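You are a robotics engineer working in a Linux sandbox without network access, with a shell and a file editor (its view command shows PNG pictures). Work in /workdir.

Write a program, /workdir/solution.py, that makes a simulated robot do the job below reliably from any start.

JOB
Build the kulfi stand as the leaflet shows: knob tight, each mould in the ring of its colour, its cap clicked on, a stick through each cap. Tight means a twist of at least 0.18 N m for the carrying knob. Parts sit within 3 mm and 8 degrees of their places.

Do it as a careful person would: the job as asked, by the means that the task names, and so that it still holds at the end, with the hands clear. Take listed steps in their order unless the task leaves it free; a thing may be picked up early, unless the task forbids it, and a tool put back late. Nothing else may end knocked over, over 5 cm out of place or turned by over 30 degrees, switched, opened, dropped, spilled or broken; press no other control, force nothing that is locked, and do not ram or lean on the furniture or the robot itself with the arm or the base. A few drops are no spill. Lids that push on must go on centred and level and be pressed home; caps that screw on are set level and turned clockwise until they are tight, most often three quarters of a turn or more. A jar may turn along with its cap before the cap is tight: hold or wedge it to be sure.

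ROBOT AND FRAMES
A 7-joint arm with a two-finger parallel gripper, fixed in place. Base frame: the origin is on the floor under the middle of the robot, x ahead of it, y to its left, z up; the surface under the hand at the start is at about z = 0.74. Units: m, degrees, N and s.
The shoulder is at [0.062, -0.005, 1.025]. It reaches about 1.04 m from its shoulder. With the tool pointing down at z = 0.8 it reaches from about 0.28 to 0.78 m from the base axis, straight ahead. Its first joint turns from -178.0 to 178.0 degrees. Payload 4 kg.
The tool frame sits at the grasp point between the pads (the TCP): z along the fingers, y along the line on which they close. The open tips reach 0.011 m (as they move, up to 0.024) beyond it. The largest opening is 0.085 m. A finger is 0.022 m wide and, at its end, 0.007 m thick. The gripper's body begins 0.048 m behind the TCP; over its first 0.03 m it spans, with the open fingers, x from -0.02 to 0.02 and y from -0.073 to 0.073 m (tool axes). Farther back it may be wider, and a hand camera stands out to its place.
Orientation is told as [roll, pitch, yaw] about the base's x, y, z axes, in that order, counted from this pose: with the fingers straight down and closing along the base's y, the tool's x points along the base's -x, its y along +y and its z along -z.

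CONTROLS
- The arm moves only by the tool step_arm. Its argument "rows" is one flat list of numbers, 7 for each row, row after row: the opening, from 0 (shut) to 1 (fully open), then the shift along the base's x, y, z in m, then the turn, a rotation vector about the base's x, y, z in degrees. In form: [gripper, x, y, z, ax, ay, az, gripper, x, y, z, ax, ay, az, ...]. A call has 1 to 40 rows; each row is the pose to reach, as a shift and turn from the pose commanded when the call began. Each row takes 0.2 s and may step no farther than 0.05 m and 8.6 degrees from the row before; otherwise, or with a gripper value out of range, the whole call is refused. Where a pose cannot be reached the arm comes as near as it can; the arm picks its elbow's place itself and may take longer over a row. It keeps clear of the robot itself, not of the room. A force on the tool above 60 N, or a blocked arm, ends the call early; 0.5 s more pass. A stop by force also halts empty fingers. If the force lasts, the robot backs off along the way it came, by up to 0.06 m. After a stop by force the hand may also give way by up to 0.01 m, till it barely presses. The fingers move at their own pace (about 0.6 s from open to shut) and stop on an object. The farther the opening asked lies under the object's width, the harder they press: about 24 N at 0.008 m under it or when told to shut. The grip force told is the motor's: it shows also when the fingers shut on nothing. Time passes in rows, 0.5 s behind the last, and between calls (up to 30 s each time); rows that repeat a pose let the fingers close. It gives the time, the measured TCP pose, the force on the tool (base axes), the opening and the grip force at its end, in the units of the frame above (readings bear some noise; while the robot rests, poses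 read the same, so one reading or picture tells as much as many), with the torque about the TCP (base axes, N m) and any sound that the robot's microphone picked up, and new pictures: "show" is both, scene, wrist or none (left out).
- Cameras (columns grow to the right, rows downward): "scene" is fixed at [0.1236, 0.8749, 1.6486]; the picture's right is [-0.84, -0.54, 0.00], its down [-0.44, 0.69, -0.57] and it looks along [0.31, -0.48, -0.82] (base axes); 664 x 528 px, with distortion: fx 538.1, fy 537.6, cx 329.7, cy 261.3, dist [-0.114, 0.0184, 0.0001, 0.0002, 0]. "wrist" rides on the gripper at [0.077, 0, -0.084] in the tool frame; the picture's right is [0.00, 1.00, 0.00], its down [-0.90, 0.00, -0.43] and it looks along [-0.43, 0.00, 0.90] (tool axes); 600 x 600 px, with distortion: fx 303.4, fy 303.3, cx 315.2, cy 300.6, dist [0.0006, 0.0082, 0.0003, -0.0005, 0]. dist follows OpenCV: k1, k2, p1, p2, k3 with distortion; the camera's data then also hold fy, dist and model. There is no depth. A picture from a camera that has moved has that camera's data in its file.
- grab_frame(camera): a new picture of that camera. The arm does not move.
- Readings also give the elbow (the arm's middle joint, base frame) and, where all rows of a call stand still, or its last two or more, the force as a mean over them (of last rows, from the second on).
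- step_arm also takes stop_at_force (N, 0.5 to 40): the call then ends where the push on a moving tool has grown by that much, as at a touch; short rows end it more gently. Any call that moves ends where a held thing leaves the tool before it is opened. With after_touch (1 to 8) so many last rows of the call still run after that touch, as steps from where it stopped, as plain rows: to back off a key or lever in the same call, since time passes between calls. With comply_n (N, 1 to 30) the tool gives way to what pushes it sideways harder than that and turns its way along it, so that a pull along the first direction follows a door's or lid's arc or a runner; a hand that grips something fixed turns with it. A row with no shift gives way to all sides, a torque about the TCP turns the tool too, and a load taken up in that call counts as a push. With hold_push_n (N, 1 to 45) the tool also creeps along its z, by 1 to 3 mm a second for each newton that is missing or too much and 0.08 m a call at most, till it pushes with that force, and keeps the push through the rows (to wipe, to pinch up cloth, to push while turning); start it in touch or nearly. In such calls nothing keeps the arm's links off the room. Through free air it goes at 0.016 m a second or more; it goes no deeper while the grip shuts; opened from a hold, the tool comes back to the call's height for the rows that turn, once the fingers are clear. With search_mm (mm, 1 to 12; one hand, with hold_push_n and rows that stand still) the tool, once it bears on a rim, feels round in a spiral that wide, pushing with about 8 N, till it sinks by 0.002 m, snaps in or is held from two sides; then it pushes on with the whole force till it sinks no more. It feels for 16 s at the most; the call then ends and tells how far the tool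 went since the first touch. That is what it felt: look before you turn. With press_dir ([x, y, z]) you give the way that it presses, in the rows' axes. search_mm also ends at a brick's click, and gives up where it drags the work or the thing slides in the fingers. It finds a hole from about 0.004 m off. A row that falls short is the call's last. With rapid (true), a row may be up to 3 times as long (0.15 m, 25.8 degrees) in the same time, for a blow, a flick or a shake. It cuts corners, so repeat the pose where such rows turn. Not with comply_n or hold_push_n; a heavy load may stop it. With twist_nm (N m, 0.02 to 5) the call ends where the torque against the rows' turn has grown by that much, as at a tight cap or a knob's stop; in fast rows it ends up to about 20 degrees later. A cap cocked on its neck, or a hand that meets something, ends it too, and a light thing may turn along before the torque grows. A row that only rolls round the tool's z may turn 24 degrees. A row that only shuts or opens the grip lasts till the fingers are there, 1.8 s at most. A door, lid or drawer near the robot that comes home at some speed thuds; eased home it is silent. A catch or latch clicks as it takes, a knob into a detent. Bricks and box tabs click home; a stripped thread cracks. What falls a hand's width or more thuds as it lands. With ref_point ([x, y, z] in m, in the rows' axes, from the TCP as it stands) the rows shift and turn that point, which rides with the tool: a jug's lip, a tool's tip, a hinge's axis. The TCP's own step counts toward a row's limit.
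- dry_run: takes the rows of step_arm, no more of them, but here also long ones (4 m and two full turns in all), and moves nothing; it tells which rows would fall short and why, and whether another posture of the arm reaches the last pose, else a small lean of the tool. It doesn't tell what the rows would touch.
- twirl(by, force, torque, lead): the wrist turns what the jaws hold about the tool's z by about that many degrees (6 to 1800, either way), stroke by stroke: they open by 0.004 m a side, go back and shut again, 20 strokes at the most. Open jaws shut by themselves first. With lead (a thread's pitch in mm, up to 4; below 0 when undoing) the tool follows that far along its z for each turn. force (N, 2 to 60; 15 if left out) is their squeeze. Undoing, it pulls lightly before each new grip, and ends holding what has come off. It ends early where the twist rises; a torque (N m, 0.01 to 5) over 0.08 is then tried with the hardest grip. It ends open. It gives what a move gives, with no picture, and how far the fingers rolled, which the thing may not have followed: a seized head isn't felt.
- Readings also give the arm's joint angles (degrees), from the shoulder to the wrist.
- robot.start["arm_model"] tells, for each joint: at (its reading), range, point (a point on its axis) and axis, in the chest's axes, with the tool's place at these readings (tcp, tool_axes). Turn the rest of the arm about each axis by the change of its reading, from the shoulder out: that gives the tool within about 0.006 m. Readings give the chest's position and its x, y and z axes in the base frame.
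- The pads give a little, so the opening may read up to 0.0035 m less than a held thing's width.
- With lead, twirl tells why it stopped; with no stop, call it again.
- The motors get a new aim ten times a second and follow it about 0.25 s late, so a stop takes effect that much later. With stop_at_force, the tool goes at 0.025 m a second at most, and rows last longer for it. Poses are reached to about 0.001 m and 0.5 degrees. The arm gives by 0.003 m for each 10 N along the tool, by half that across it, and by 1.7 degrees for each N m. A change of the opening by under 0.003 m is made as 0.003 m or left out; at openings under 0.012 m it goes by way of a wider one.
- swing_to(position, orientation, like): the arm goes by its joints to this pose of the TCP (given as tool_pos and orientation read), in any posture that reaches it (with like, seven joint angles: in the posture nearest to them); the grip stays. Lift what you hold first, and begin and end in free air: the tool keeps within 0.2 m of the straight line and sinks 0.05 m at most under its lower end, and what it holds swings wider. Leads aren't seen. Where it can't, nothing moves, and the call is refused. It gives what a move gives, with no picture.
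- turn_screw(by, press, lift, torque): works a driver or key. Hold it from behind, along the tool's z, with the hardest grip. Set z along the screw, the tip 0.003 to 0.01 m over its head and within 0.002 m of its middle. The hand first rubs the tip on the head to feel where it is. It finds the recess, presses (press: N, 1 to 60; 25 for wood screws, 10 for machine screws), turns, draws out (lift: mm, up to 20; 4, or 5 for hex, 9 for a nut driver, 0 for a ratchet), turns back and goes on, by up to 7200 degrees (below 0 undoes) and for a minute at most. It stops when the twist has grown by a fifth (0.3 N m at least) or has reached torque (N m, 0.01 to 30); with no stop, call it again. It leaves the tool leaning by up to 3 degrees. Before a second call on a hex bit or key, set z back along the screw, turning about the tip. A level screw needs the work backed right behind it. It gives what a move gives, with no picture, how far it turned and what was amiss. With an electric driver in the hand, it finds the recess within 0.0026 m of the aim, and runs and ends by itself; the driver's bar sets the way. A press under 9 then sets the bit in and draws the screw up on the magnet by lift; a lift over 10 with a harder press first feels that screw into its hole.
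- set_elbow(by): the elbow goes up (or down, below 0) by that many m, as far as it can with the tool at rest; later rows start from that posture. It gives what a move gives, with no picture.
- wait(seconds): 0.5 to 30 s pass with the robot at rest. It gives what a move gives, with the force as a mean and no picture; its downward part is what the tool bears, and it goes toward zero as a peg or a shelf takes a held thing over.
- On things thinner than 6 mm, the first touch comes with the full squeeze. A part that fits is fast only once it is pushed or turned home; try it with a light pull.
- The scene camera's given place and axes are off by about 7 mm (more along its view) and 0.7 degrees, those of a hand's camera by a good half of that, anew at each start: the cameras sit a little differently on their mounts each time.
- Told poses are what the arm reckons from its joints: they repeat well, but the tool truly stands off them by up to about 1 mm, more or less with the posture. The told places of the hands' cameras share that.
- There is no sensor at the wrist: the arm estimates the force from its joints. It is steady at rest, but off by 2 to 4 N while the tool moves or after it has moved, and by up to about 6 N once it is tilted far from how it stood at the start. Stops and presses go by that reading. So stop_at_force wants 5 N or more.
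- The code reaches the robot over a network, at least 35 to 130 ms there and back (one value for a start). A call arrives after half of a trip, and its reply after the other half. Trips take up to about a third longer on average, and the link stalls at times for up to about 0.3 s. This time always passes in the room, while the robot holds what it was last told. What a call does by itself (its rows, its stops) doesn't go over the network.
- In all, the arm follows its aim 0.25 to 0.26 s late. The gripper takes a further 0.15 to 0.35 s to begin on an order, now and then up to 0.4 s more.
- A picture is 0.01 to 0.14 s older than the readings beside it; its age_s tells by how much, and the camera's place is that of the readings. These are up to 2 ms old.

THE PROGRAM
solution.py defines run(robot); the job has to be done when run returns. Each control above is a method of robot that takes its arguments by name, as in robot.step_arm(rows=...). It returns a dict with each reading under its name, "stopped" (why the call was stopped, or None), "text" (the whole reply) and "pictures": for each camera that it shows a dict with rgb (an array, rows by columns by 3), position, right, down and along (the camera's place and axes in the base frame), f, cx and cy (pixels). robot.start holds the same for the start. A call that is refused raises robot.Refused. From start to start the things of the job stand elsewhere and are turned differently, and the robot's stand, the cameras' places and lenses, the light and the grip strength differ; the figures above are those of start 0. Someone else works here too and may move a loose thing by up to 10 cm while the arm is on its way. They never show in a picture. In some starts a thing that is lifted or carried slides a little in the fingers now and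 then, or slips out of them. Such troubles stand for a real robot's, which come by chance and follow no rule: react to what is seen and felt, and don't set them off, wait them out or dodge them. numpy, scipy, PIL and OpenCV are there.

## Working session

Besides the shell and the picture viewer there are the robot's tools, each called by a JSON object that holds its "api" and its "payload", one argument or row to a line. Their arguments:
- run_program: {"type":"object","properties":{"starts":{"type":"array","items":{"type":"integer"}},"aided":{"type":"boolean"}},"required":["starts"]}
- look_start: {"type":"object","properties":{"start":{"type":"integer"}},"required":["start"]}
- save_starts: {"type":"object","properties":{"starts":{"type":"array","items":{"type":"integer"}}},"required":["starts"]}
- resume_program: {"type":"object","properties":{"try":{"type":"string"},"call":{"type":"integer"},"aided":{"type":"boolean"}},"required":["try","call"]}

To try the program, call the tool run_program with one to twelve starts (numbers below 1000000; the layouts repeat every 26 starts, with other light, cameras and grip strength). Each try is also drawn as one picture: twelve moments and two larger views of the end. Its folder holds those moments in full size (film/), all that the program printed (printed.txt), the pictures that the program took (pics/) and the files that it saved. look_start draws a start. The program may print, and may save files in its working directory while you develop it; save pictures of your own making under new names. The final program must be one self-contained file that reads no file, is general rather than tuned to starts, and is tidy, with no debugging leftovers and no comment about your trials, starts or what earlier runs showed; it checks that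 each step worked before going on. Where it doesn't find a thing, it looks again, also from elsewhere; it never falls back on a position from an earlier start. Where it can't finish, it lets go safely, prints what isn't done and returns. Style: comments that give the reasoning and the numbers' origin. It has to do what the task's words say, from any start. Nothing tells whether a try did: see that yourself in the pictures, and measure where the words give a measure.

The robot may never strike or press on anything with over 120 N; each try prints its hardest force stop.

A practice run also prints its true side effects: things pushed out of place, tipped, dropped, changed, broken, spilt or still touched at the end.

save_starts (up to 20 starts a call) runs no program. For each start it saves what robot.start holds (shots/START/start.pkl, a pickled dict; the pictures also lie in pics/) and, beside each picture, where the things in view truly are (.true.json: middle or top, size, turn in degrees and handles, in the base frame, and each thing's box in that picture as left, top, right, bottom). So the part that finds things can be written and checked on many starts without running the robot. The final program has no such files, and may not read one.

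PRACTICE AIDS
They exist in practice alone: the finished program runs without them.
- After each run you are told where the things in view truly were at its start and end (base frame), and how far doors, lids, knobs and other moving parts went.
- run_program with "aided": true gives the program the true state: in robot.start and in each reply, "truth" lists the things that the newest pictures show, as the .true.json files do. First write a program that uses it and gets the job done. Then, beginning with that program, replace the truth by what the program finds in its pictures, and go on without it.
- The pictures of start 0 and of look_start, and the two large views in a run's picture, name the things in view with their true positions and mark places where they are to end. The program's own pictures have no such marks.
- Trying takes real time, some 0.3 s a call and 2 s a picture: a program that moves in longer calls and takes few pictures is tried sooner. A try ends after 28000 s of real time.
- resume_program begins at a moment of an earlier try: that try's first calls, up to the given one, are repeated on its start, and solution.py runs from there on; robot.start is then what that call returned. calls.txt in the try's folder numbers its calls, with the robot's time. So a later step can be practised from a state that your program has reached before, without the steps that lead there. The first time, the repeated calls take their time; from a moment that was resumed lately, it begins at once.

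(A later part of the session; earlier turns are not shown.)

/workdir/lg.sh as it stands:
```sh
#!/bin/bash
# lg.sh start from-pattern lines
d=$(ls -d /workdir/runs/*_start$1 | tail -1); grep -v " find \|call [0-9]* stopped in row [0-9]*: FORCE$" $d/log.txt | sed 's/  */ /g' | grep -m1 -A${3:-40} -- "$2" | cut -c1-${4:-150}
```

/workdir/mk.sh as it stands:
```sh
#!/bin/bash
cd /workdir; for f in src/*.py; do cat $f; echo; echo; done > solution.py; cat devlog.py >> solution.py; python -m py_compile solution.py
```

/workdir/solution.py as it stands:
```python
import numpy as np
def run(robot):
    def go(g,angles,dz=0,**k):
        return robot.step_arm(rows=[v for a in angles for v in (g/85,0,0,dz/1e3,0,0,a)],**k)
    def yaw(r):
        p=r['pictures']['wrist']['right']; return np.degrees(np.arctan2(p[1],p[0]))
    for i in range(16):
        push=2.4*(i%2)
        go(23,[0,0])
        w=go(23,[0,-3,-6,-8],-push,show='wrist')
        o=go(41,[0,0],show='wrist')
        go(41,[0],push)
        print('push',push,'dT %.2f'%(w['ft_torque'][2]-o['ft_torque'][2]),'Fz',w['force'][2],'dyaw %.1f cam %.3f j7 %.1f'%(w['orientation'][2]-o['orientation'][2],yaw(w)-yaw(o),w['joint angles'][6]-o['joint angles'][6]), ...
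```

```bash
cd /workdir && ./mk.sh; ./lg.sh 16 "== yellow mould REST" 32 135 | grep -v "stand pic"; ./lg.sh 16 "== blue cap" 150 135 | grep "==\|pressed\|heard\|lowered\|placed" | head -36; grep -h pressed runs/015_start{3,8}/log.txt | sed 's/  */ /g' | cut -c1-120
```

```text
 655.5 == yellow mould REST cost 7.5 slant 75 w 41/55 tcp [-18. 0. 70.] call 246
 662.4 close pic 52 [-0.2 -0.7 -0.1 1. 1. 0. ] sup 0.75/0.75 seen 1.0 err [ 0.2 -1. -0.5] tilt 77.1/77 0.99
 664.8 close pic 53 [ 0.1 -0.1 -0. 0.1 0.6 0. ] sup 0.75/0.75 seen 2.0 err [ 0.3 -1.1 -0.5] tilt 77.1/77 1.0
 667.8 at grasp [ 0.12 -0.69 -0.21] F [-0.2 -0.8 -0.8]
 669.1 closed 40.8 24.9 F [-1. -1. -0.8]
 680.1 held pic 54 [ 1.2 0.3 0.5 -0.1 0.3 0. ] sup 0.83/0.81 seen 0.8 err [0.3 0.4 0. ] tilt 77.0/77
 684.1 lowered -4.0 [-0.07 -0.02 -0.24] F [ 0.2 0.6 -0.5]
 687.1 == yellow mould final cost 2.5 slant 30 w 41/55 tcp [-4. 0. 84.] call 261
 697.0 close pic 55 [-7.7 -3.6 -1.2 4.8 -8.5 0. ] sup 0.71/0.15 seen 1.0 err [-0.7 -0.6 -0.9] tilt 76.9/78 0.99
 699.3 close pic 56 [ 0.5 -0.4 -0.2 0. -0.4 0. ] sup 0.73/0.76 seen 2.0 err [-0.2 -1. -1.1] tilt 77.1/78 0.97
 702.5 at grasp [ 0.46 -0.69 0.01] F [-1.7 0.6 -0.4]
 703.9 closed 41.2 29.6 F [-1.3 1.2 -0.2]
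 715.7 held pic 57 [0.2 0. 0.2 0.7 0.9 0. ] sup 0.70/0.74 seen 0.8 err [-0.6 0.8 0.2] tilt 1.4/2
 718.2 held pic 58 [0.2 0. 0.4 0.2 2. 0. ] sup 0.60/0.58 seen 0.9 err [-0.1 2.4 0.4] tilt 1.1/2
 723.1 lowered 12.0 [ 0.09 -0.06 11.63] F [-0.5 -1. -0.1]
 727.0 lowered -5.0 [0.29 0.24 2.33] F [-0.7 -0.4 0.4]
 730.6 placed pic 59 [-0.7 1.5 0.4 -3.7 -0.2 0. ] sup 0.82/0.38 seen 1.0 err [-1.1 1.8 -1.6] tilt 3.7/7 1.7
 730.6 == blue cap final cost 2.4 slant 0 w 15/29 tcp [ 0. 0. 37.] call 279
 739.2 close pic 60 [-0.1 -0.2 0.2 0. 0. 0. ] sup 0.82/0.83 seen 1.0 0.99
 741.4 close pic 61 [-0.1 0. -0.6 0. 0. 0. ] sup 0.74/0.74 seen 1.9 0.99
 743.2 at grasp [-0.01 -0.27 -0.13] F [-0.8 0. 1.1]
 744.6 closed 14.0 26.3 F [-0.7 0. 1.1]
 755.1 held pic 62 [ 0. 0.3 -0. -0.1 -0. 0. ] sup 0.60/0.61 seen 0.7 
 755.1 carrier pic 62 [ 0.1 -0.1 0. 0.1 -0.3 0. ] sup 0.70/0.71 seen 0.3 err [ 0.5 0.2 -0.1] tilt 0.9/0
 757.5 held pic 63 [-0.1 0.3 -0.1 0.4 -0.7 0. ] sup 0.54/0.55 seen 0.7 
 757.5 carrier pic 63 [ 0.1 0.3 0. 0.3 -0.1 0. ] sup 0.70/0.73 seen 0.4 err [ 0.5 0.4 -0. ] tilt 1.1/0
 762.6 lowered -5.0 [ 0.44 0.15 -0.06] F [-1.3 -0.9 6.4]
 766.6 call 297 heard: snap
 730.6 == blue cap final cost 2.4 slant 0 w 15/29 tcp [ 0. 0. 37.] call 279
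 762.6 lowered -5.0 [ 0.44 0.15 -0.06] F [-1.3 -0.9 6.4]
 766.6 call 297 heard: snap
 766.6 z 114.1 F [-1.5 -1.1 12. ] T [ 0.01 0.29 -0.05] w 14.0 pressed [1.24 0.75 9.74]
 771.4 placed pic 64 [ 0.9 0.4 -0.2 0.3 0.2 0. ] sup 0.70/0.70 seen 0.9 1.0
 771.4 == red cap final cost 2.4 slant 0 w 15/29 tcp [ 0. 0. 37.] call 301
 800.7 lowered -5.0 [0.53 0.17 0.28] F [ 0.7 -0.5 1.9]
 808.7 call 323 heard: snap
 808.7 z 114.7 F [-2. -3.1 16. ] T [-0.17 0.28 0.03] w 14.0 pressed [ 0.4 -0.3 10.6]
 813.3 placed pic 69 [ 0. -0.2 -0.1 0.4 -0.1 0. ] sup 0.71/0.71 seen 0.9 err [-0.6 0.6 0.1] tilt 0.4/0 0.1
 813.3 == green cap final cost 2.4 slant 0 w 15/29 tcp [ 0. 0. 37.] call 327
 844.3 lowered -5.0 [ 0.38 -0.64 0.66] F [1.3 1.2 1.5]
 858.2 call 355 heard: snap
 858.2 z 113.3 F [-4.6 -2.4 27.1] T [-0.2 0.41 0.13] w 14.0 pressed [ 0.4 0.9 18.7]
 863.2 placed pic 74 [-0.3 -0.2 -0.2 -0.3 0. 0. ] sup 0.68/0.69 seen 0.9 err [-0.1 -0.5 0.1] tilt 0.3/0 0.4
 863.2 == yellow cap final cost 3.6 slant 23 w 15/29 tcp [-2. 0. 39.] call 359
 892.8 lowered -5.0 [-0.14 -0.66 0.84] F [ 0. -0.4 0.4]
 907.0 call 387 heard: snap
 907.0 z 115.4 F [-5.4 -7.4 27.4] T [-0.03 0.18 0.13] w 14.0 pressed [ 1.9 -0.1 18.9]
 912.1 placed pic 79 [ 0.2 -4.6 -1. 1. -0.2 0. ] sup 0.75/0.32 seen 0.7 err [ 0.1 0.5 -0.3] tilt 1.0/0 4.8
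 912.1 == yellow cap final cost 4.0 slant -4 w 15/29 tcp [-0. 0. 38.] call 391
 943.8 z 113.1 F [-4.1 -2.3 33.2] T [ 0.12 0.22 -0.02] w 14.0 pressed [ 1.67 2.69 22.41]
 948.8 placed pic 82 [ 0.4 -3.8 -1. -0. -0.3 0. ] sup 0.67/0.31 seen 0.7 err [ 0.3 -0.2 -0.2] tilt 0.3/0 4.0
 948.8 == yellow cap final cost 3.9 slant -4 w 15/29 tcp [-0. 0. 38.] call 418
 979.4 z 113.2 F [-6.1 -3.9 32.5] T [-0.05 0.13 -0.01] w 14.0 pressed [ 1.62 2.24 21.99]
 984.6 placed pic 85 [ 0.5 -3.9 -1.4 0.1 -0.1 0. ] sup 0.68/0.29 seen 0.7 err [-0.3 -0.3 -0.6] tilt 0.2/0 4.2
 984.6 == yellow cap final cost 4.1 slant -4 w 15/29 tcp [-0. 0. 38.] call 445
1015.5 z 113.1 F [-5.8 -2.5 33.2] T [-0.15 0.24 0.23] w 14.0 pressed [ 1.78 2.68 22.13]
1020.7 placed pic 88 [ 0.8 -4. -1.1 -0. -0. 0. ] sup 0.67/0.26 seen 0.7 err [ 0. -0.6 -0.4] tilt 0.0/0 4.3
1020.7 == yellow cap final cost 4.0 slant -4 w 15/29 tcp [-0. 0. 38.] call 472
1050.8 z 113.1 F [-5.7 -3.3 32.2] T [-0.06 0.17 -0.04] w 14.0 pressed [ 1.43 2.38 21.75]
1056.0 placed pic 91 [ 0.3 -3.3 -1. 0.2 0.3 0. ] sup 0.65/0.31 seen 0.8 err [-0.2 0.1 -0.2] tilt 0.4/0 3.6
1056.0 == yellow cap final cost 4.0 slant -4 w 15/29 tcp [-0. 0. 38.] call 499
1086.3 z 113.4 F [-5.2 -3.4 32.6] T [-0.16 0.36 -0.02] w 14.0 pressed [ 2.02 2.09 21.77]
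1091.7 placed pic 94 [-0.1 -2.8 -0.8 0.2 -0. 0. ] sup 0.67/0.35 seen 0.8 err [ 0.3 -0.3 0. ] tilt 0.2/0 2.9
1091.7 == stick for the blue cap final cost 0.7 slant 4 w 5/19 tcp [ -1. 0. 121.] call 526
 742.2 z 113.4 F [-5.6 8. 29.5] T [ 0.01 -0.08 0.16] w 14.7 pressed [-0.1 -0.7 21.7]
 786.0 z 115.4 F [-2.6 1.5 19.1] T [-0.22 -0.35 0.14] w 14.7 pressed [ 0.1 -0.8 13.2]
 835.2 z 113.6 F [-4.1 4.1 24.3] T [ 0.22 -0.13 0.05] w 14.0 pressed [ 0.1 -0.7 17.5]
 885.3 z 113.5 F [-4.2 6.2 28.4] T [ 0.23 -0.07 0.11] w 14.0 pressed [-0.2 -1. 17. ]
 699.1 z 112.9 F [-4. -3. 25.5] T [0.11 0.05 0.15] w 13.9 pressed [ 1.2 0.7 19.1]
 746.8 z 113.1 F [-6.8 -1.4 25.7] T [-0.19 0.13 0.1 ] w 15.0 pressed [ 0.9 0.1 17.5]
 787.4 z 114.6 F [-2.4 -1.1 13.3] T [0.01 0.14 0.11] w 15.0 pressed [0.5 0.1 9.2]
 836.8 z 114.3 F [-2.5 -2.1 24.2] T [0.12 0. 0.07] w 13.9 pressed [ 2.3 0.6 15.7]
```

```bash
cd /workdir && wc -l src/*.py && cat src/10_base.py src/20_arm.py
```

```text
   122 src/10_base.py
   158 src/20_arm.py
    89 src/30_view.py
   126 src/40_shape.py
    90 src/42_parts.py
    71 src/44_hand.py
   121 src/46_maps.py
   153 src/50_fit.py
   237 src/55_search.py
    58 src/58_calib.py
    94 src/60_ground.py
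   170 src/65_scene.py
   207 src/70_plan.py
   131 src/80_look.py
   334 src/90_build.py
  2161 total
import collections
import copy
import functools
import heapq
import itertools
import re

import cv2
import numpy as np
from scipy import ndimage
from scipy.optimize import least_squares
from scipy.spatial import cKDTree
from scipy.spatial.transform import Rotation

MM = 0.001
X, Y, Z = np.eye(3)
TABLE_Z = 0.74  # told with the job; the parts' true heights are measured
BOARD_Z = TABLE_Z + 10 * MM  # the wooden boards that the parts are laid out on


class Setback(Exception):
    """A step did not work; the caller looks again and makes a new plan."""


# ---------------------------------------------------------------- geometry
# A pose is a 4x4 matrix. Angles are in degrees.

def unit(v):
    v = np.asarray(v, float)
    return v / np.maximum(np.linalg.norm(v, axis=-1, keepdims=True), 1e-12)


def norm(v):
    return np.linalg.norm(v, axis=-1)


def wrap(angle, period=360.0):
    return (angle + period / 2) % period - period / 2


def heading(v):
    return np.degrees(np.arctan2(v[1], v[0]))


def towards(angle):
    return np.array([np.cos(np.radians(angle)), np.sin(np.radians(angle)), 0.0])


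def angle_between(a, b):
    return np.degrees(np.arccos(np.clip(unit(a) @ unit(b), -1, 1)))


def cross(a, b):
    return np.array([a[1] * b[2] - a[2] * b[1], a[2] * b[0] - a[0] * b[2], a[0] * b[1] - a[1] * b[0]])


def signed_angle(a, b, axis):
    return np.degrees(np.arctan2(cross(a, b) @ axis, a @ b))


def turn(axis, angle):
    return cv2.Rodrigues(np.radians(angle) * np.asarray(axis, float))[0]


def rotvec(matrix):
    return Rotation.from_matrix(matrix[:3, :3]).as_rotvec(degrees=True)


def pose(position=(0, 0, 0), axes=None):
    result = np.eye(4)
    result[:3, 3] = position
    if axes is not None:
        result[:3, :3] = axes
    return result


def inverse(frame):
    return np.linalg.inv(frame)


def apply(frame, points):
    return np.asarray(points, float) @ frame[:3, :3].T + frame[:3, 3]


def shifted(frame, shift):
    return pose(frame[:3, 3] + shift, frame[:3, :3])


def turned_about(frame, point, rotation):
    return pose(point + rotation @ (frame[:3, 3] - point), rotation @ frame[:3, :3])


def shortest_turn(a, b):
    """The smallest rotation that takes direction a to direction b."""
    axis = cross(a, b)
    if norm(axis) < 1e-9:
        axis = cross(a, X if abs(a[0]) < 0.9 else Y)
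    return turn(unit(axis), angle_between(a, b))


def blend(a, b, share):
    between = rotvec(b[:3, :3] @ a[:3, :3].T)
    return pose(a[:3, 3] + share * (b[:3, 3] - a[:3, 3]), turn(between, share) @ a[:3, :3])


def gap(a, b):
    """Distance and angle between two poses."""
    cosine = (np.trace(a[:3, :3].T @ b[:3, :3]) - 1) / 2
    return norm(a[:3, 3] - b[:3, 3]), np.degrees(np.arccos(np.clip(cosine, -1, 1)))


def tool_axes(camera_side, lean=0.0):
    """Fingers down, closing on a level line, with the camera towards the heading camera_side.

    A positive lean swings the fingertips towards that side, which brings the camera on top.
    """
    return turn(Z, camera_side) @ turn(Y, -lean) @ np.diag([1.0, -1.0, -1.0])


def small_pose(values):
    """A pose from a shift in mm and a rotation vector in degrees."""
    return pose(np.asarray(values[:3]) * MM, turn(values[3:], 1))
# ---------------------------------------------------------------- the arm

class Kinematics:
    """The arm with its elbow straight up (third joint at zero), which is the posture it is kept in."""

    # Well inside the joints' ranges. Near zero at the fourth the arm is stretched, and at the sixth its wrist flips.
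    LOW = np.array([-170, -20, -1, 17, -125, 14, -160])
    HIGH = np.array([170, 115, 1, 138, 125, 112, 160])

    def __init__(self, start):
        model = start["arm_model"]
        points = np.array(model["point"])
        self.shoulder = np.array(start["chest position"]) + [*points[0, :2], points[1, 2]]
        self.upper = norm(points[3] - points[1])
        self.fore = norm(points[5] - points[3])
        self.hand = norm(points[5] - model["tcp"])

    def azimuth(self, point):
        return heading(np.asarray(point)[:2] - self.shoulder[:2])

    def radius(self, point):
        return norm(np.asarray(point)[:2] - self.shoulder[:2])

    def joints(self, tool):
        """Joint angles for a tool pose; an arm that is too short comes out stretched."""
        along = tool[:3, 2]
        wrist = tool[:3, 3] - self.hand * along - self.shoulder
        cosine = (wrist @ wrist - self.upper ** 2 - self.fore ** 2) / (2 * self.upper * self.fore)
        elbow = np.arccos(np.clip(cosine, -1, 1))
        lift = (np.arctan2(np.hypot(wrist[0], wrist[1]), wrist[2])
                - np.arctan2(self.fore * np.sin(elbow), self.upper + self.fore * np.cos(elbow)))
        swing = heading(wrist)
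        forearm = np.sin(lift + elbow) * towards(swing) + np.cos(lift + elbow) * Z
        hinge = unit(cross(forearm, along))
        return np.array([swing, np.degrees(lift), 0.0, np.degrees(elbow),
                         signed_angle(towards(swing + 90), hinge, -forearm), angle_between(forearm, along),
                         signed_angle(hinge, -tool[:3, 1], -along)])

    def margin(self, tool):
        """Degrees left to the nearest joint limit; below zero the pose is not to be used."""
        q = self.joints(tool)
        return np.delete(np.minimum(q - self.LOW, self.HIGH - q), 2).min()

    def polar(self, tool):
        """A pose as azimuth, radius, height, lean (a level rotation vector) and spin about the fingers."""
        azimuth = self.azimuth(tool[:3, 3])
        axes = turn(Z, -azimuth) @ tool[:3, :3]
        lean = shortest_turn(-Z, axes[:, 2])
        last_joint = self.joints(tool)[6]
        spin = last_joint + wrap(heading(lean.T @ axes[:, 0]) - last_joint)
        return np.array([azimuth, self.radius(tool[:3, 3]), tool[2, 3], *rotvec(lean), spin])

    def from_polar(self, values):
        azimuth, radius, height, *lean, spin = values
        return pose([*(self.shoulder + radius * towards(azimuth))[:2], height],
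                    turn(Z, azimuth) @ turn(lean, 1) @ tool_axes(spin))

    def drawn_in(self, tool):
        """The pose, moved level towards the shoulder as far as it takes to be in reach."""
        inwards = -towards(self.azimuth(tool[:3, 3] - self.hand * tool[:3, 2]))
        for _ in range(300):
            if self.joints(tool)[3] >= self.LOW[3] - 4:
                break
            tool = shifted(tool, 1.5 * MM * inwards)
        return tool

    def arc(self, start, end):
        """Poses from start to end, round the shoulder, spinning the way that does not wind the wrist up."""
        a, b = self.polar(start), self.polar(end)
        count = int(np.ceil(max(gap(start, end)[0] / 0.025, np.abs(b - a).max() / 6.0, 1)))
        return [self.drawn_in(self.from_polar(a + (b - a) * i / count)) for i in range(1, count)] + [end]


class Arm:
    """Moves the tool through poses. Rows count from the pose last commanded, which is not told: aim keeps track of it."""

    FULL_OPENING = 0.085
    GIVE = 0.3 * MM  # along the tool, for each newton

    def __init__(self, robot):
        self.robot = robot
        self.kin = Kinematics(robot.start)
        self.reply = robot.start
        self.opening = self.FULL_OPENING
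        self.aim = self.tool
        self.clicks = 0

    @property
    def tool(self):
        axes = Rotation.from_euler("xyz", self.reply["orientation"], degrees=True).as_matrix()
        return pose(self.reply["tool_pos"], axes @ np.diag([-1.0, 1.0, -1.0]))

    @property
    def width(self):
        return self.reply["width"]

    @property
    def force(self):
        return np.array(self.reply["force"])

    @property
    def torque(self):
        return np.array(self.reply["ft_torque"])

    def call(self, control, **arguments):
        try:
            self.reply = getattr(self.robot, control)(**arguments)
        except self.robot.Refused as refusal:
            raise Setback(f"the robot refused a move ({refusal})") from refusal
        self.clicks += bool(re.search(r"heard.*(snap|click)", self.reply["text"]))

    def follow(self, poses, **options):
        """One row for each pose. Returns whether all of them were run."""
        for first in range(0, len(poses), 40):
            batch = poses[first:first + 40]
            rows = [[min(self.opening / self.FULL_OPENING, 1.0), *(p[:3, 3] - self.aim[:3, 3]),
                     *rotvec(p[:3, :3] @ self.aim[:3, :3].T)] for p in batch]
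            self.call("step_arm", rows=np.ravel(rows).tolist(), **options)
            if self.reply["stopped"] or "out of reach" in self.reply["text"]:
                self.aim = self.tool
                return False
            self.aim = shifted(self.tool, -self.GIVE * self.force[2] * Z) if "hold_push_n" in options else batch[-1]
        return True

    def through(self, waypoints, step=0.03, swing=7.0, **options):
        """Straight lines through the waypoints, at most step metres and swing degrees a row (0.2 s)."""
        poses, last = [], self.aim
        for waypoint in waypoints:
            distance, angle = gap(last, waypoint)
            count = int(max(distance / step, angle / swing) * 0.99) + 1
            poses += [blend(last, waypoint, (i + 1) / count) for i in range(count)]
            last = waypoint
        return self.follow(poses, **options)

    def line(self, target, step=0.03, **options):
        return self.through([target], step, **options)

    def rise(self, height, step=0.01, **options):
        return self.line(self.kin.drawn_in(shifted(self.aim, height * Z)), step, **options)

    def stay(self, rows=1, **options):
        return self.follow([self.aim] * rows, **options)

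    def ease(self):
        """Takes any push off, so that the hand does not spring forward when it comes free."""
        if gap(self.aim, self.tool)[0] > 1 * MM:
            self.line(self.tool, 5 * MM)

    def grip(self, opening):
        self.opening = max(opening, 0.0)
        self.stay(2)

    def swing(self, target):
        """Goes to a pose by the joints, ending with the elbow up."""
        axes = target[:3, :3] @ np.diag([-1.0, 1.0, -1.0])
        self.call("swing_to", position=target[:3, 3].tolist(), like=self.kin.joints(target).tolist(),
                  orientation=Rotation.from_matrix(axes).as_euler("xyz", degrees=True).tolist())
        self.aim = self.tool
```

```bash
cd /workdir && cat src/90_build.py
```

```text
# ---------------------------------------------------------------- handling a part

TOUCH = 7.0  # N; the force reading is off by up to 4 N while the arm moves
NUDGE = 12.0  # N; gets a part past the rubbing of a close fit
SQUEEZE = 10 * MM  # the opening asked lies this far under a part's width; the full force comes at 8 mm


class Handler(Scout):
    """Picks parts up, keeps track of them in the fingers and sets them down."""

    def __init__(self, robot):
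        super().__init__(robot)
        self.grip_width = None
        self.gripped = None  # the held part's pose when it was taken, or when it was last seen to have slid

    def take(self, part, move):
        """Grips the part, after two close looks; the last is taken with the fingertips just above it."""
        arm, scene = self.arm, self.scene
        grasp = inverse(part.pose) @ move.start @ move.tool
        tips = apply(part.pose @ grasp, hand_at(move.opening).corners[:2])[..., 2].min()
        clear = min(apply(part.pose, part.shape.surface)[:, 2].max() - tips + 5 * MM, 45 * MM)
        views = []
        for height in (clear + 55 * MM, clear):
            target = self.kin.drawn_in(shifted(part.pose @ grasp, height * Z))
            if views:
                arm.line(target, 0.02)
            else:
                self.travel(target, move.opening)
            views.append(self.look())
            scene.close_fit(part, views)
            scene.confirm(self.view)
            if any(place is not None for place in scene.lost.values()):
                raise Setback("something has been moved")
        target = part.pose @ grasp
        arm.through([shifted(target, height * Z) for height in (clear, 4 * MM, 2 * MM, 0)], 4 * MM, stop_at_force=TOUCH)
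        log('at grasp', part, target)
        if gap(arm.tool, target)[0] > 3.5 * MM:
            arm.rise(clear)
            scene.lose(part)
            raise Setback(f"the fingers met something on the way to the {part.name}")
        self.held = part.at(inverse(arm.tool) @ target @ inverse(move.tool))
        self.gripped, self.grip_width, part.pose = self.held.pose, move.width, None
        self.squeeze()
        log('closed', part)

    def lift(self, part):
        arm, start = self.arm, self.arm.aim
        way = [self.kin.drawn_in(shifted(start, height * MM * Z)) for height in (2, 6, 14, 26, 40)]
        if not arm.through(way, stop_at_force=10) and not arm.line(way[-1], stop_at_force=10):  # the stand weighs 13 N
            arm.line(start, stop_at_force=TOUCH)
            self.let_go(part)
            self.scene.lose(part)
            raise Setback(f"the {part.name} is caught")
        self.check_grip()

    def squeeze(self):
        self.arm.grip(self.grip_width - SQUEEZE)
        self.check_grip()

    def holding(self):
        """The opening reads up to 3.5 mm less than a held part's width."""
        return self.held is not None and -3.9 * MM < self.arm.width - self.grip_width < 4 * MM

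    def check_grip(self):
        if not self.holding():
            raise Setback(f"the {self.held.name} is not in the fingers")

    def sight_held(self):
        """Measures where the part sits in the fingers. It can slide and swivel on the pads, but not leave their plane."""
        view = self.look()
        self.check_grip()
        part = self.held.at(view.tool @ self.gripped)
        axes = part.pose[:3, :3] @ turn(Z, heading(part.pose[:3, :3].T @ view.tool[:3, 1]) - 90)
        spin = {DISH: 0.3, PLATE: 2}.get(part.shape, 0)  # the pads square the dish's boss
        how = {"axes": axes, "pivot": apply(view.tool, (6 if part.shape is STICK else 15) * MM * Z)}  # where the pads bear
        if part.shape is STICK:
            part = Fit(part, [view], (0, 0.5, 0, 0.7, 0, 0), **how).part
            part.pose = turned_about(part.pose, how["pivot"], turn(view.tool[:3, 1], stick_swivel(part, view, how["pivot"])))
            fit = Fit(part, [view], (0, 0.5, 0, 0.7, 0, 0), **how)
        else:
            fit = track(part, [view], (1, 0.5, 0.4, 0.7, 1.5, spin), (3, 0.5, 3, 0.7, 7, 2 * spin), **how)
        log('held', fit)
        self.held.pose = inverse(view.tool) @ fit.pose
        if fit.wide:
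            self.gripped = self.held.pose
        view.hidden_by = [fit.part]
        return view

    def lower(self, goal, stop, slow, force=TOUCH):
        """Lowers the tool to stop above goal, slowly round the heights in slow. Returns the height that it got to."""
        heights = [self.arm.aim[2, 3] - goal[2, 3]]
        while heights[-1] > stop:  # a stop comes 0.25 s late: at 1 mm a row that adds 4 N
            step = np.clip(np.abs(heights[-1] - np.array(slow)).min() - 3 * MM, 1 * MM, 5 * MM)
            heights.append(max(heights[-1] - step, stop))
        self.arm.through([shifted(goal, height * Z) for height in heights], 5 * MM, stop_at_force=force)
        log('lowered', stop / MM, (self.arm.tool[:3, 3] - goal[:3, 3]) / MM)
        self.check_grip()
        return self.arm.tool[2, 3] - goal[2, 3]

    def let_go(self, part):
        """Opens, and draws the fingertips up past the part's top."""
        arm = self.arm
        arm.ease()
        part.pose, self.held = arm.tool @ self.held.pose, None
        arm.grip(self.grip_width + LET_GO)
        tips = apply(arm.tool, hand_at(self.grip_width).corners[:2])[..., 2].min()
        arm.rise(apply(part.pose, part.shape.surface)[:, 2].max() - tips + 25 * MM)

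    def put_down(self, part):
        """Sets the held part on free table."""
        rests = self.planner.rests(*self.carried(self.arm.tool))
        goal = self.planner.best_goal(self.held, self.grip_width, rests, REST_RISE)
        if goal is None:
            raise Setback(f"there is no place to put the {part.name} down")
        self.travel(shifted(goal @ inverse(self.held.pose), REST_RISE * Z))
        self.sight_held()
        target = goal @ inverse(self.held.pose)
        self.arm.line(shifted(target, 15 * MM * Z))
        self.lower(target, -4 * MM, [0])
        self.let_go(part)
        part.pose = goal


# ---------------------------------------------------------------- the job

TIGHT = 0.18  # N m, as the job asks
TRIES = 10  # for each part
PITCH = 1.25 * MM  # of the post's thread, M8
ENTERED = 2.3 * MM  # how far the knob or a cap has to be past its gate before it is turned or pressed


class Builder(Handler):

    def __init__(self, robot):
        super().__init__(robot)
        self.fastened = set()  # what has been pushed, pressed or screwed home
        self.goes = 0  # how often the held part may still be offered to its seat in this grip

    def vantage(self, hover, carrier):
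        """A pose near the hover from which the held part hides little of its carrier."""
        back = -unit((hover[:3, :3] @ (self.mount.true[:3, 3] - self.held.middle)) * [1, 1, 0])
        room, sights = Room(self.scene), []
        for offset in (0, 0.03, 0.06, 0.09, 0.11):
            view = copy.copy(self.view)
            tool = self.kin.drawn_in(shifted(hover, 22 * MM * Z + offset * back))
            view.told, view.width, view.maps = tool @ self.mount.told, self.grip_width, {}
            view.masked, view.hidden_by = [], self.carried(tool)
            edges = apply(carrier.pose, carrier.shape.edges(apply(inverse(carrier.pose), view.eye))[0])
            if offset == 0 or min(room.of_hand(tool, self.grip_width), room.of_part(self.held.shape, tool @ self.held.pose)) > 0.01:
                sights.append((offset - min(in_sight(view, edges).mean(), 0.55), tool))
        return min(sights, key=cost_of)[1]

    def insert(self, part, spin):
        """Lines the held part up over its carrier and lowers it past each gate in turn."""
        arm, scene, views, bias = self.arm, self.scene, [], np.zeros(3)

        def goal(height=0.0, twist=0):
            return shifted(seat_of(part) @ spin @ pose(axes=turn(Z, twist)) @ inverse(self.held.pose), bias + height * Z)

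        def sight():
            before = self.held.pose
            views.append(self.sight_held())
            if gap(before, self.held.pose)[1] > 5:  # the hand would have to lean where it may have no room
                raise Setback(f"the {part.name} has slid in the fingers")
            scene.follow_stand(views)
            if part.shape in (CAP, STICK):
                scene.follow_mould(part.carrier if part.shape is CAP else part.carrier.carrier, views)

        hover = part.gates[0] + HOVER
        self.travel(self.vantage(goal(hover), part.carrier))
        sight()
        arm.through([self.kin.drawn_in(goal(hover + 20 * MM)), goal(hover)], 0.02)
        sight()
        for gate, stop in zip(part.gates, [*(part.gates[1:] + 4 * MM), -5 * MM]):
            past = {KNOB: gate - ENTERED, CAP: gate - ENTERED, STICK: 15 * MM}.get(part.shape, max(stop + 2.5 * MM, 4.5 * MM))
            for way in (0, -1, 1):
                target = goal(0, 3 * way * part.shape.keyed)
                if part.shape is STICK:  # its tip is least certain along the camera's sight
                    target = shifted(target, 2 * MM * way * cross(target[:3, 1], -Z))
                if any(self.lower(target, stop, [gate, 0], force) < past for force in (TOUCH, NUDGE)):
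                    break
                if part.shape is not STICK:  # which would only swivel
                    arm.stay(3, hold_push_n=8, search_mm=4, press_dir=[0, 0, -1])
                    felt = (arm.tool - target)[:3, 3] * [1, 1, 0]
                    log('searched', felt / MM, (arm.tool - target)[2, 3] / MM)
                    arm.ease()
                    if self.lower(shifted(target, felt), stop, [gate, 0]) < past:
                        bias += felt
                        break
                arm.rise(goal(gate + 5 * MM)[2, 3] - arm.aim[2, 3])
                views.clear()
                sight()
            else:
                raise Setback(f"the {part.name} does not go in")

    def tighten(self, part):
        """Screws the knob down in strokes about the post, which the hand may lean against. Returns whether it is tight.

        The torque reading wanders by 0.15 N m while the arm moves, so a stop by it proves nothing. What counts is its
        drop as the fingers open after a stroke, which is good to 0.04 N m. The pads slip before the thread comes to harm.
        """
        arm, room, start = self.arm, Room(self.scene), self.arm.tool
        axis = apply(start, self.held.middle * [1, 0, 1])
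        way_down = max((start @ self.held.pose - seat_of(part))[2, 3], 0)

        def tool_at(angle, turned, push=0.0):
            sunk = min(turned / 360 * PITCH, way_down) + push * arm.GIVE
            return shifted(turned_about(start, axis, turn(Z, angle)), -sunk * Z)

        def free(angle):
            return (self.kin.margin(tool_at(angle, 0)) > -3
                    and room.of_hand(tool_at(angle, np.inf), self.grip_width + LET_GO) > 3 * MM)

        end, begin = ([0, *itertools.takewhile(free, range(step, 41 * step, step))][-1] for step in (-8, 8))
        angle, turned, twists = 0, 0, []
        while begin - end >= 32 and turned < 360 * (way_down / PITCH + 3) and len(twists) < 9:
            if angle - end < 32:
                arm.grip(self.grip_width + LET_GO)
                arm.through([tool_at(back, turned) for back in range(angle, begin + 1, 8)], swing=8.2)
                angle = begin
            self.squeeze()
            stroke = range(angle, angle - 24 if twists else end, -8)  # once it is firm, short ones
            arm.through([tool_at(on, turned + angle - on, 5) for on in stroke], swing=8.2, twist_nm=0.6 if twists else 0.25)
            reached = min(stroke, key=lambda on: gap(tool_at(on, 0), arm.tool)[1]) - 8
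            angle, turned = reached, turned + angle - reached
            arm.line(tool_at(angle, turned), swing=3)
            wound = arm.torque[2]
            arm.grip(self.grip_width + LET_GO)
            twist = wound - arm.torque[2]
            twists = twists + [twist] if twist > 0.11 else []
            log('text', 'stroke', turned, angle, round(twist, 2))
            if len(twists) >= 4 and np.mean(twists[-3:]) > TIGHT + 0.04:
                return True
        return len(twists) >= 4 and np.mean(twists[1:]) > TIGHT

    def press(self, clicks):
        """Presses a cap down, some 5 N harder each time, until there is one more click. Returns whether there was."""
        for _ in range(16):
            if self.arm.clicks > clicks or self.arm.force[2] > 46:  # push fits take 45 N at most
                break
            self.arm.line(shifted(self.arm.aim, -5 * self.arm.GIVE * Z), 1 * MM)
        log('text', 'pressed', (self.arm.tool - self.arm.aim)[:3, 3] / MM)
        return self.arm.clicks > clicks

    def advance(self, part):
        """Brings the part one move nearer to being in its place."""
        scene, planner, clicks = self.scene, self.planner, self.arm.clicks
        if self.held is None:
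            move, final = planner.next_move(part)
            log('move', part, move, final)
            if move is NO_MOVE:
                scene.lose(part)
                raise Setback(f"there is no way to grip the {part.name}")
            started = part.shape in (KNOB, CAP) and is_set_on(part)  # lifting it might lift what it is on
            self.take(part, move)
            if started:
                self.finish(part, np.eye(4), clicks)
                return
            self.lift(part)
            self.goes = 3 * final
        else:
            self.sight_held()
        self.goes -= 1
        seat = None
        if self.goes >= 0 and part.carrier in scene.built:
            seat = planner.best_goal(self.held, self.grip_width, planner.seats(part), part.gates[0] + HOVER)
        if seat is None:
            self.put_down(part)
            return
        spin = inverse(seat_of(part)) @ seat
        self.insert(part, spin)
        self.finish(part, spin, clicks)

    def finish(self, part, spin, clicks):
        """Fastens a part that has been set on, lets it go and looks at it."""
        scene = self.scene
        if self.tighten(part) if part.shape is KNOB else part.shape is CAP and self.press(clicks):
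            self.fastened.add(part)
        self.let_go(part)
        part.pose = seat_of(part) @ spin
        scene.follow_stand([self.look()], [part])
        scene.check_placed(part, [self.view])

    def in_place(self, part):
        return (part.pose is not None and part.carrier in self.scene.built and off_seat(part) < 3 * MM and part.tilt < 8
                and (part in self.fastened or part.shape not in (KNOB, CAP)))

    def recover(self, part):
        """After a setback: a part that is no longer gripped as planned is let go, and counts as lost."""
        if self.held is not None:
            self.arm.grip(self.grip_width - SQUEEZE)
            if not self.holding():
                self.grip_width = max(self.grip_width, self.arm.width)
                self.let_go(part)
                self.scene.lose(part)

    def next_part(self, tries):
        """The part in the hand, or else the leaflet's next; of a kind, the far places come first, while there is room."""
        scene = self.scene
        if self.held is not None:
            return next((part for part in scene.parts if part.name == self.held.name and tries[part] < TRIES + 4), None)
        ready = [part for before, part in zip(scene.parts, scene.parts[1:])
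                 if part not in scene.built and tries[part] < TRIES
                 and (before if part.carrier is scene.stand else part.carrier) in scene.built]
        return max((part for part in ready if part.shape is ready[0].shape),
                   key=lambda part: self.kin.radius(seat_of(part)[:3, 3]) + 0.01 * bool(tries[part]) - tries[part] // 4,
                   default=None)

    def assemble(self):
        scene, tries = self.scene, collections.Counter()
        while part := self.next_part(tries):
            tries[part] += 1
            try:
                self.look_around(part)
                if part in scene.lost:
                    tries[part] += 3
                elif not self.in_place(part):
                    self.advance(part)
                if self.in_place(part):
                    scene.built.append(part)
                    scene.checked.clear()
            except Setback as setback:
                log('SETBACK', str(setback))
                self.recover(part)

    def build(self):
        self.find_area()
        self.survey()
        log('surveyed')
        self.assemble()


def run(robot):
    Builder(robot).build()
```

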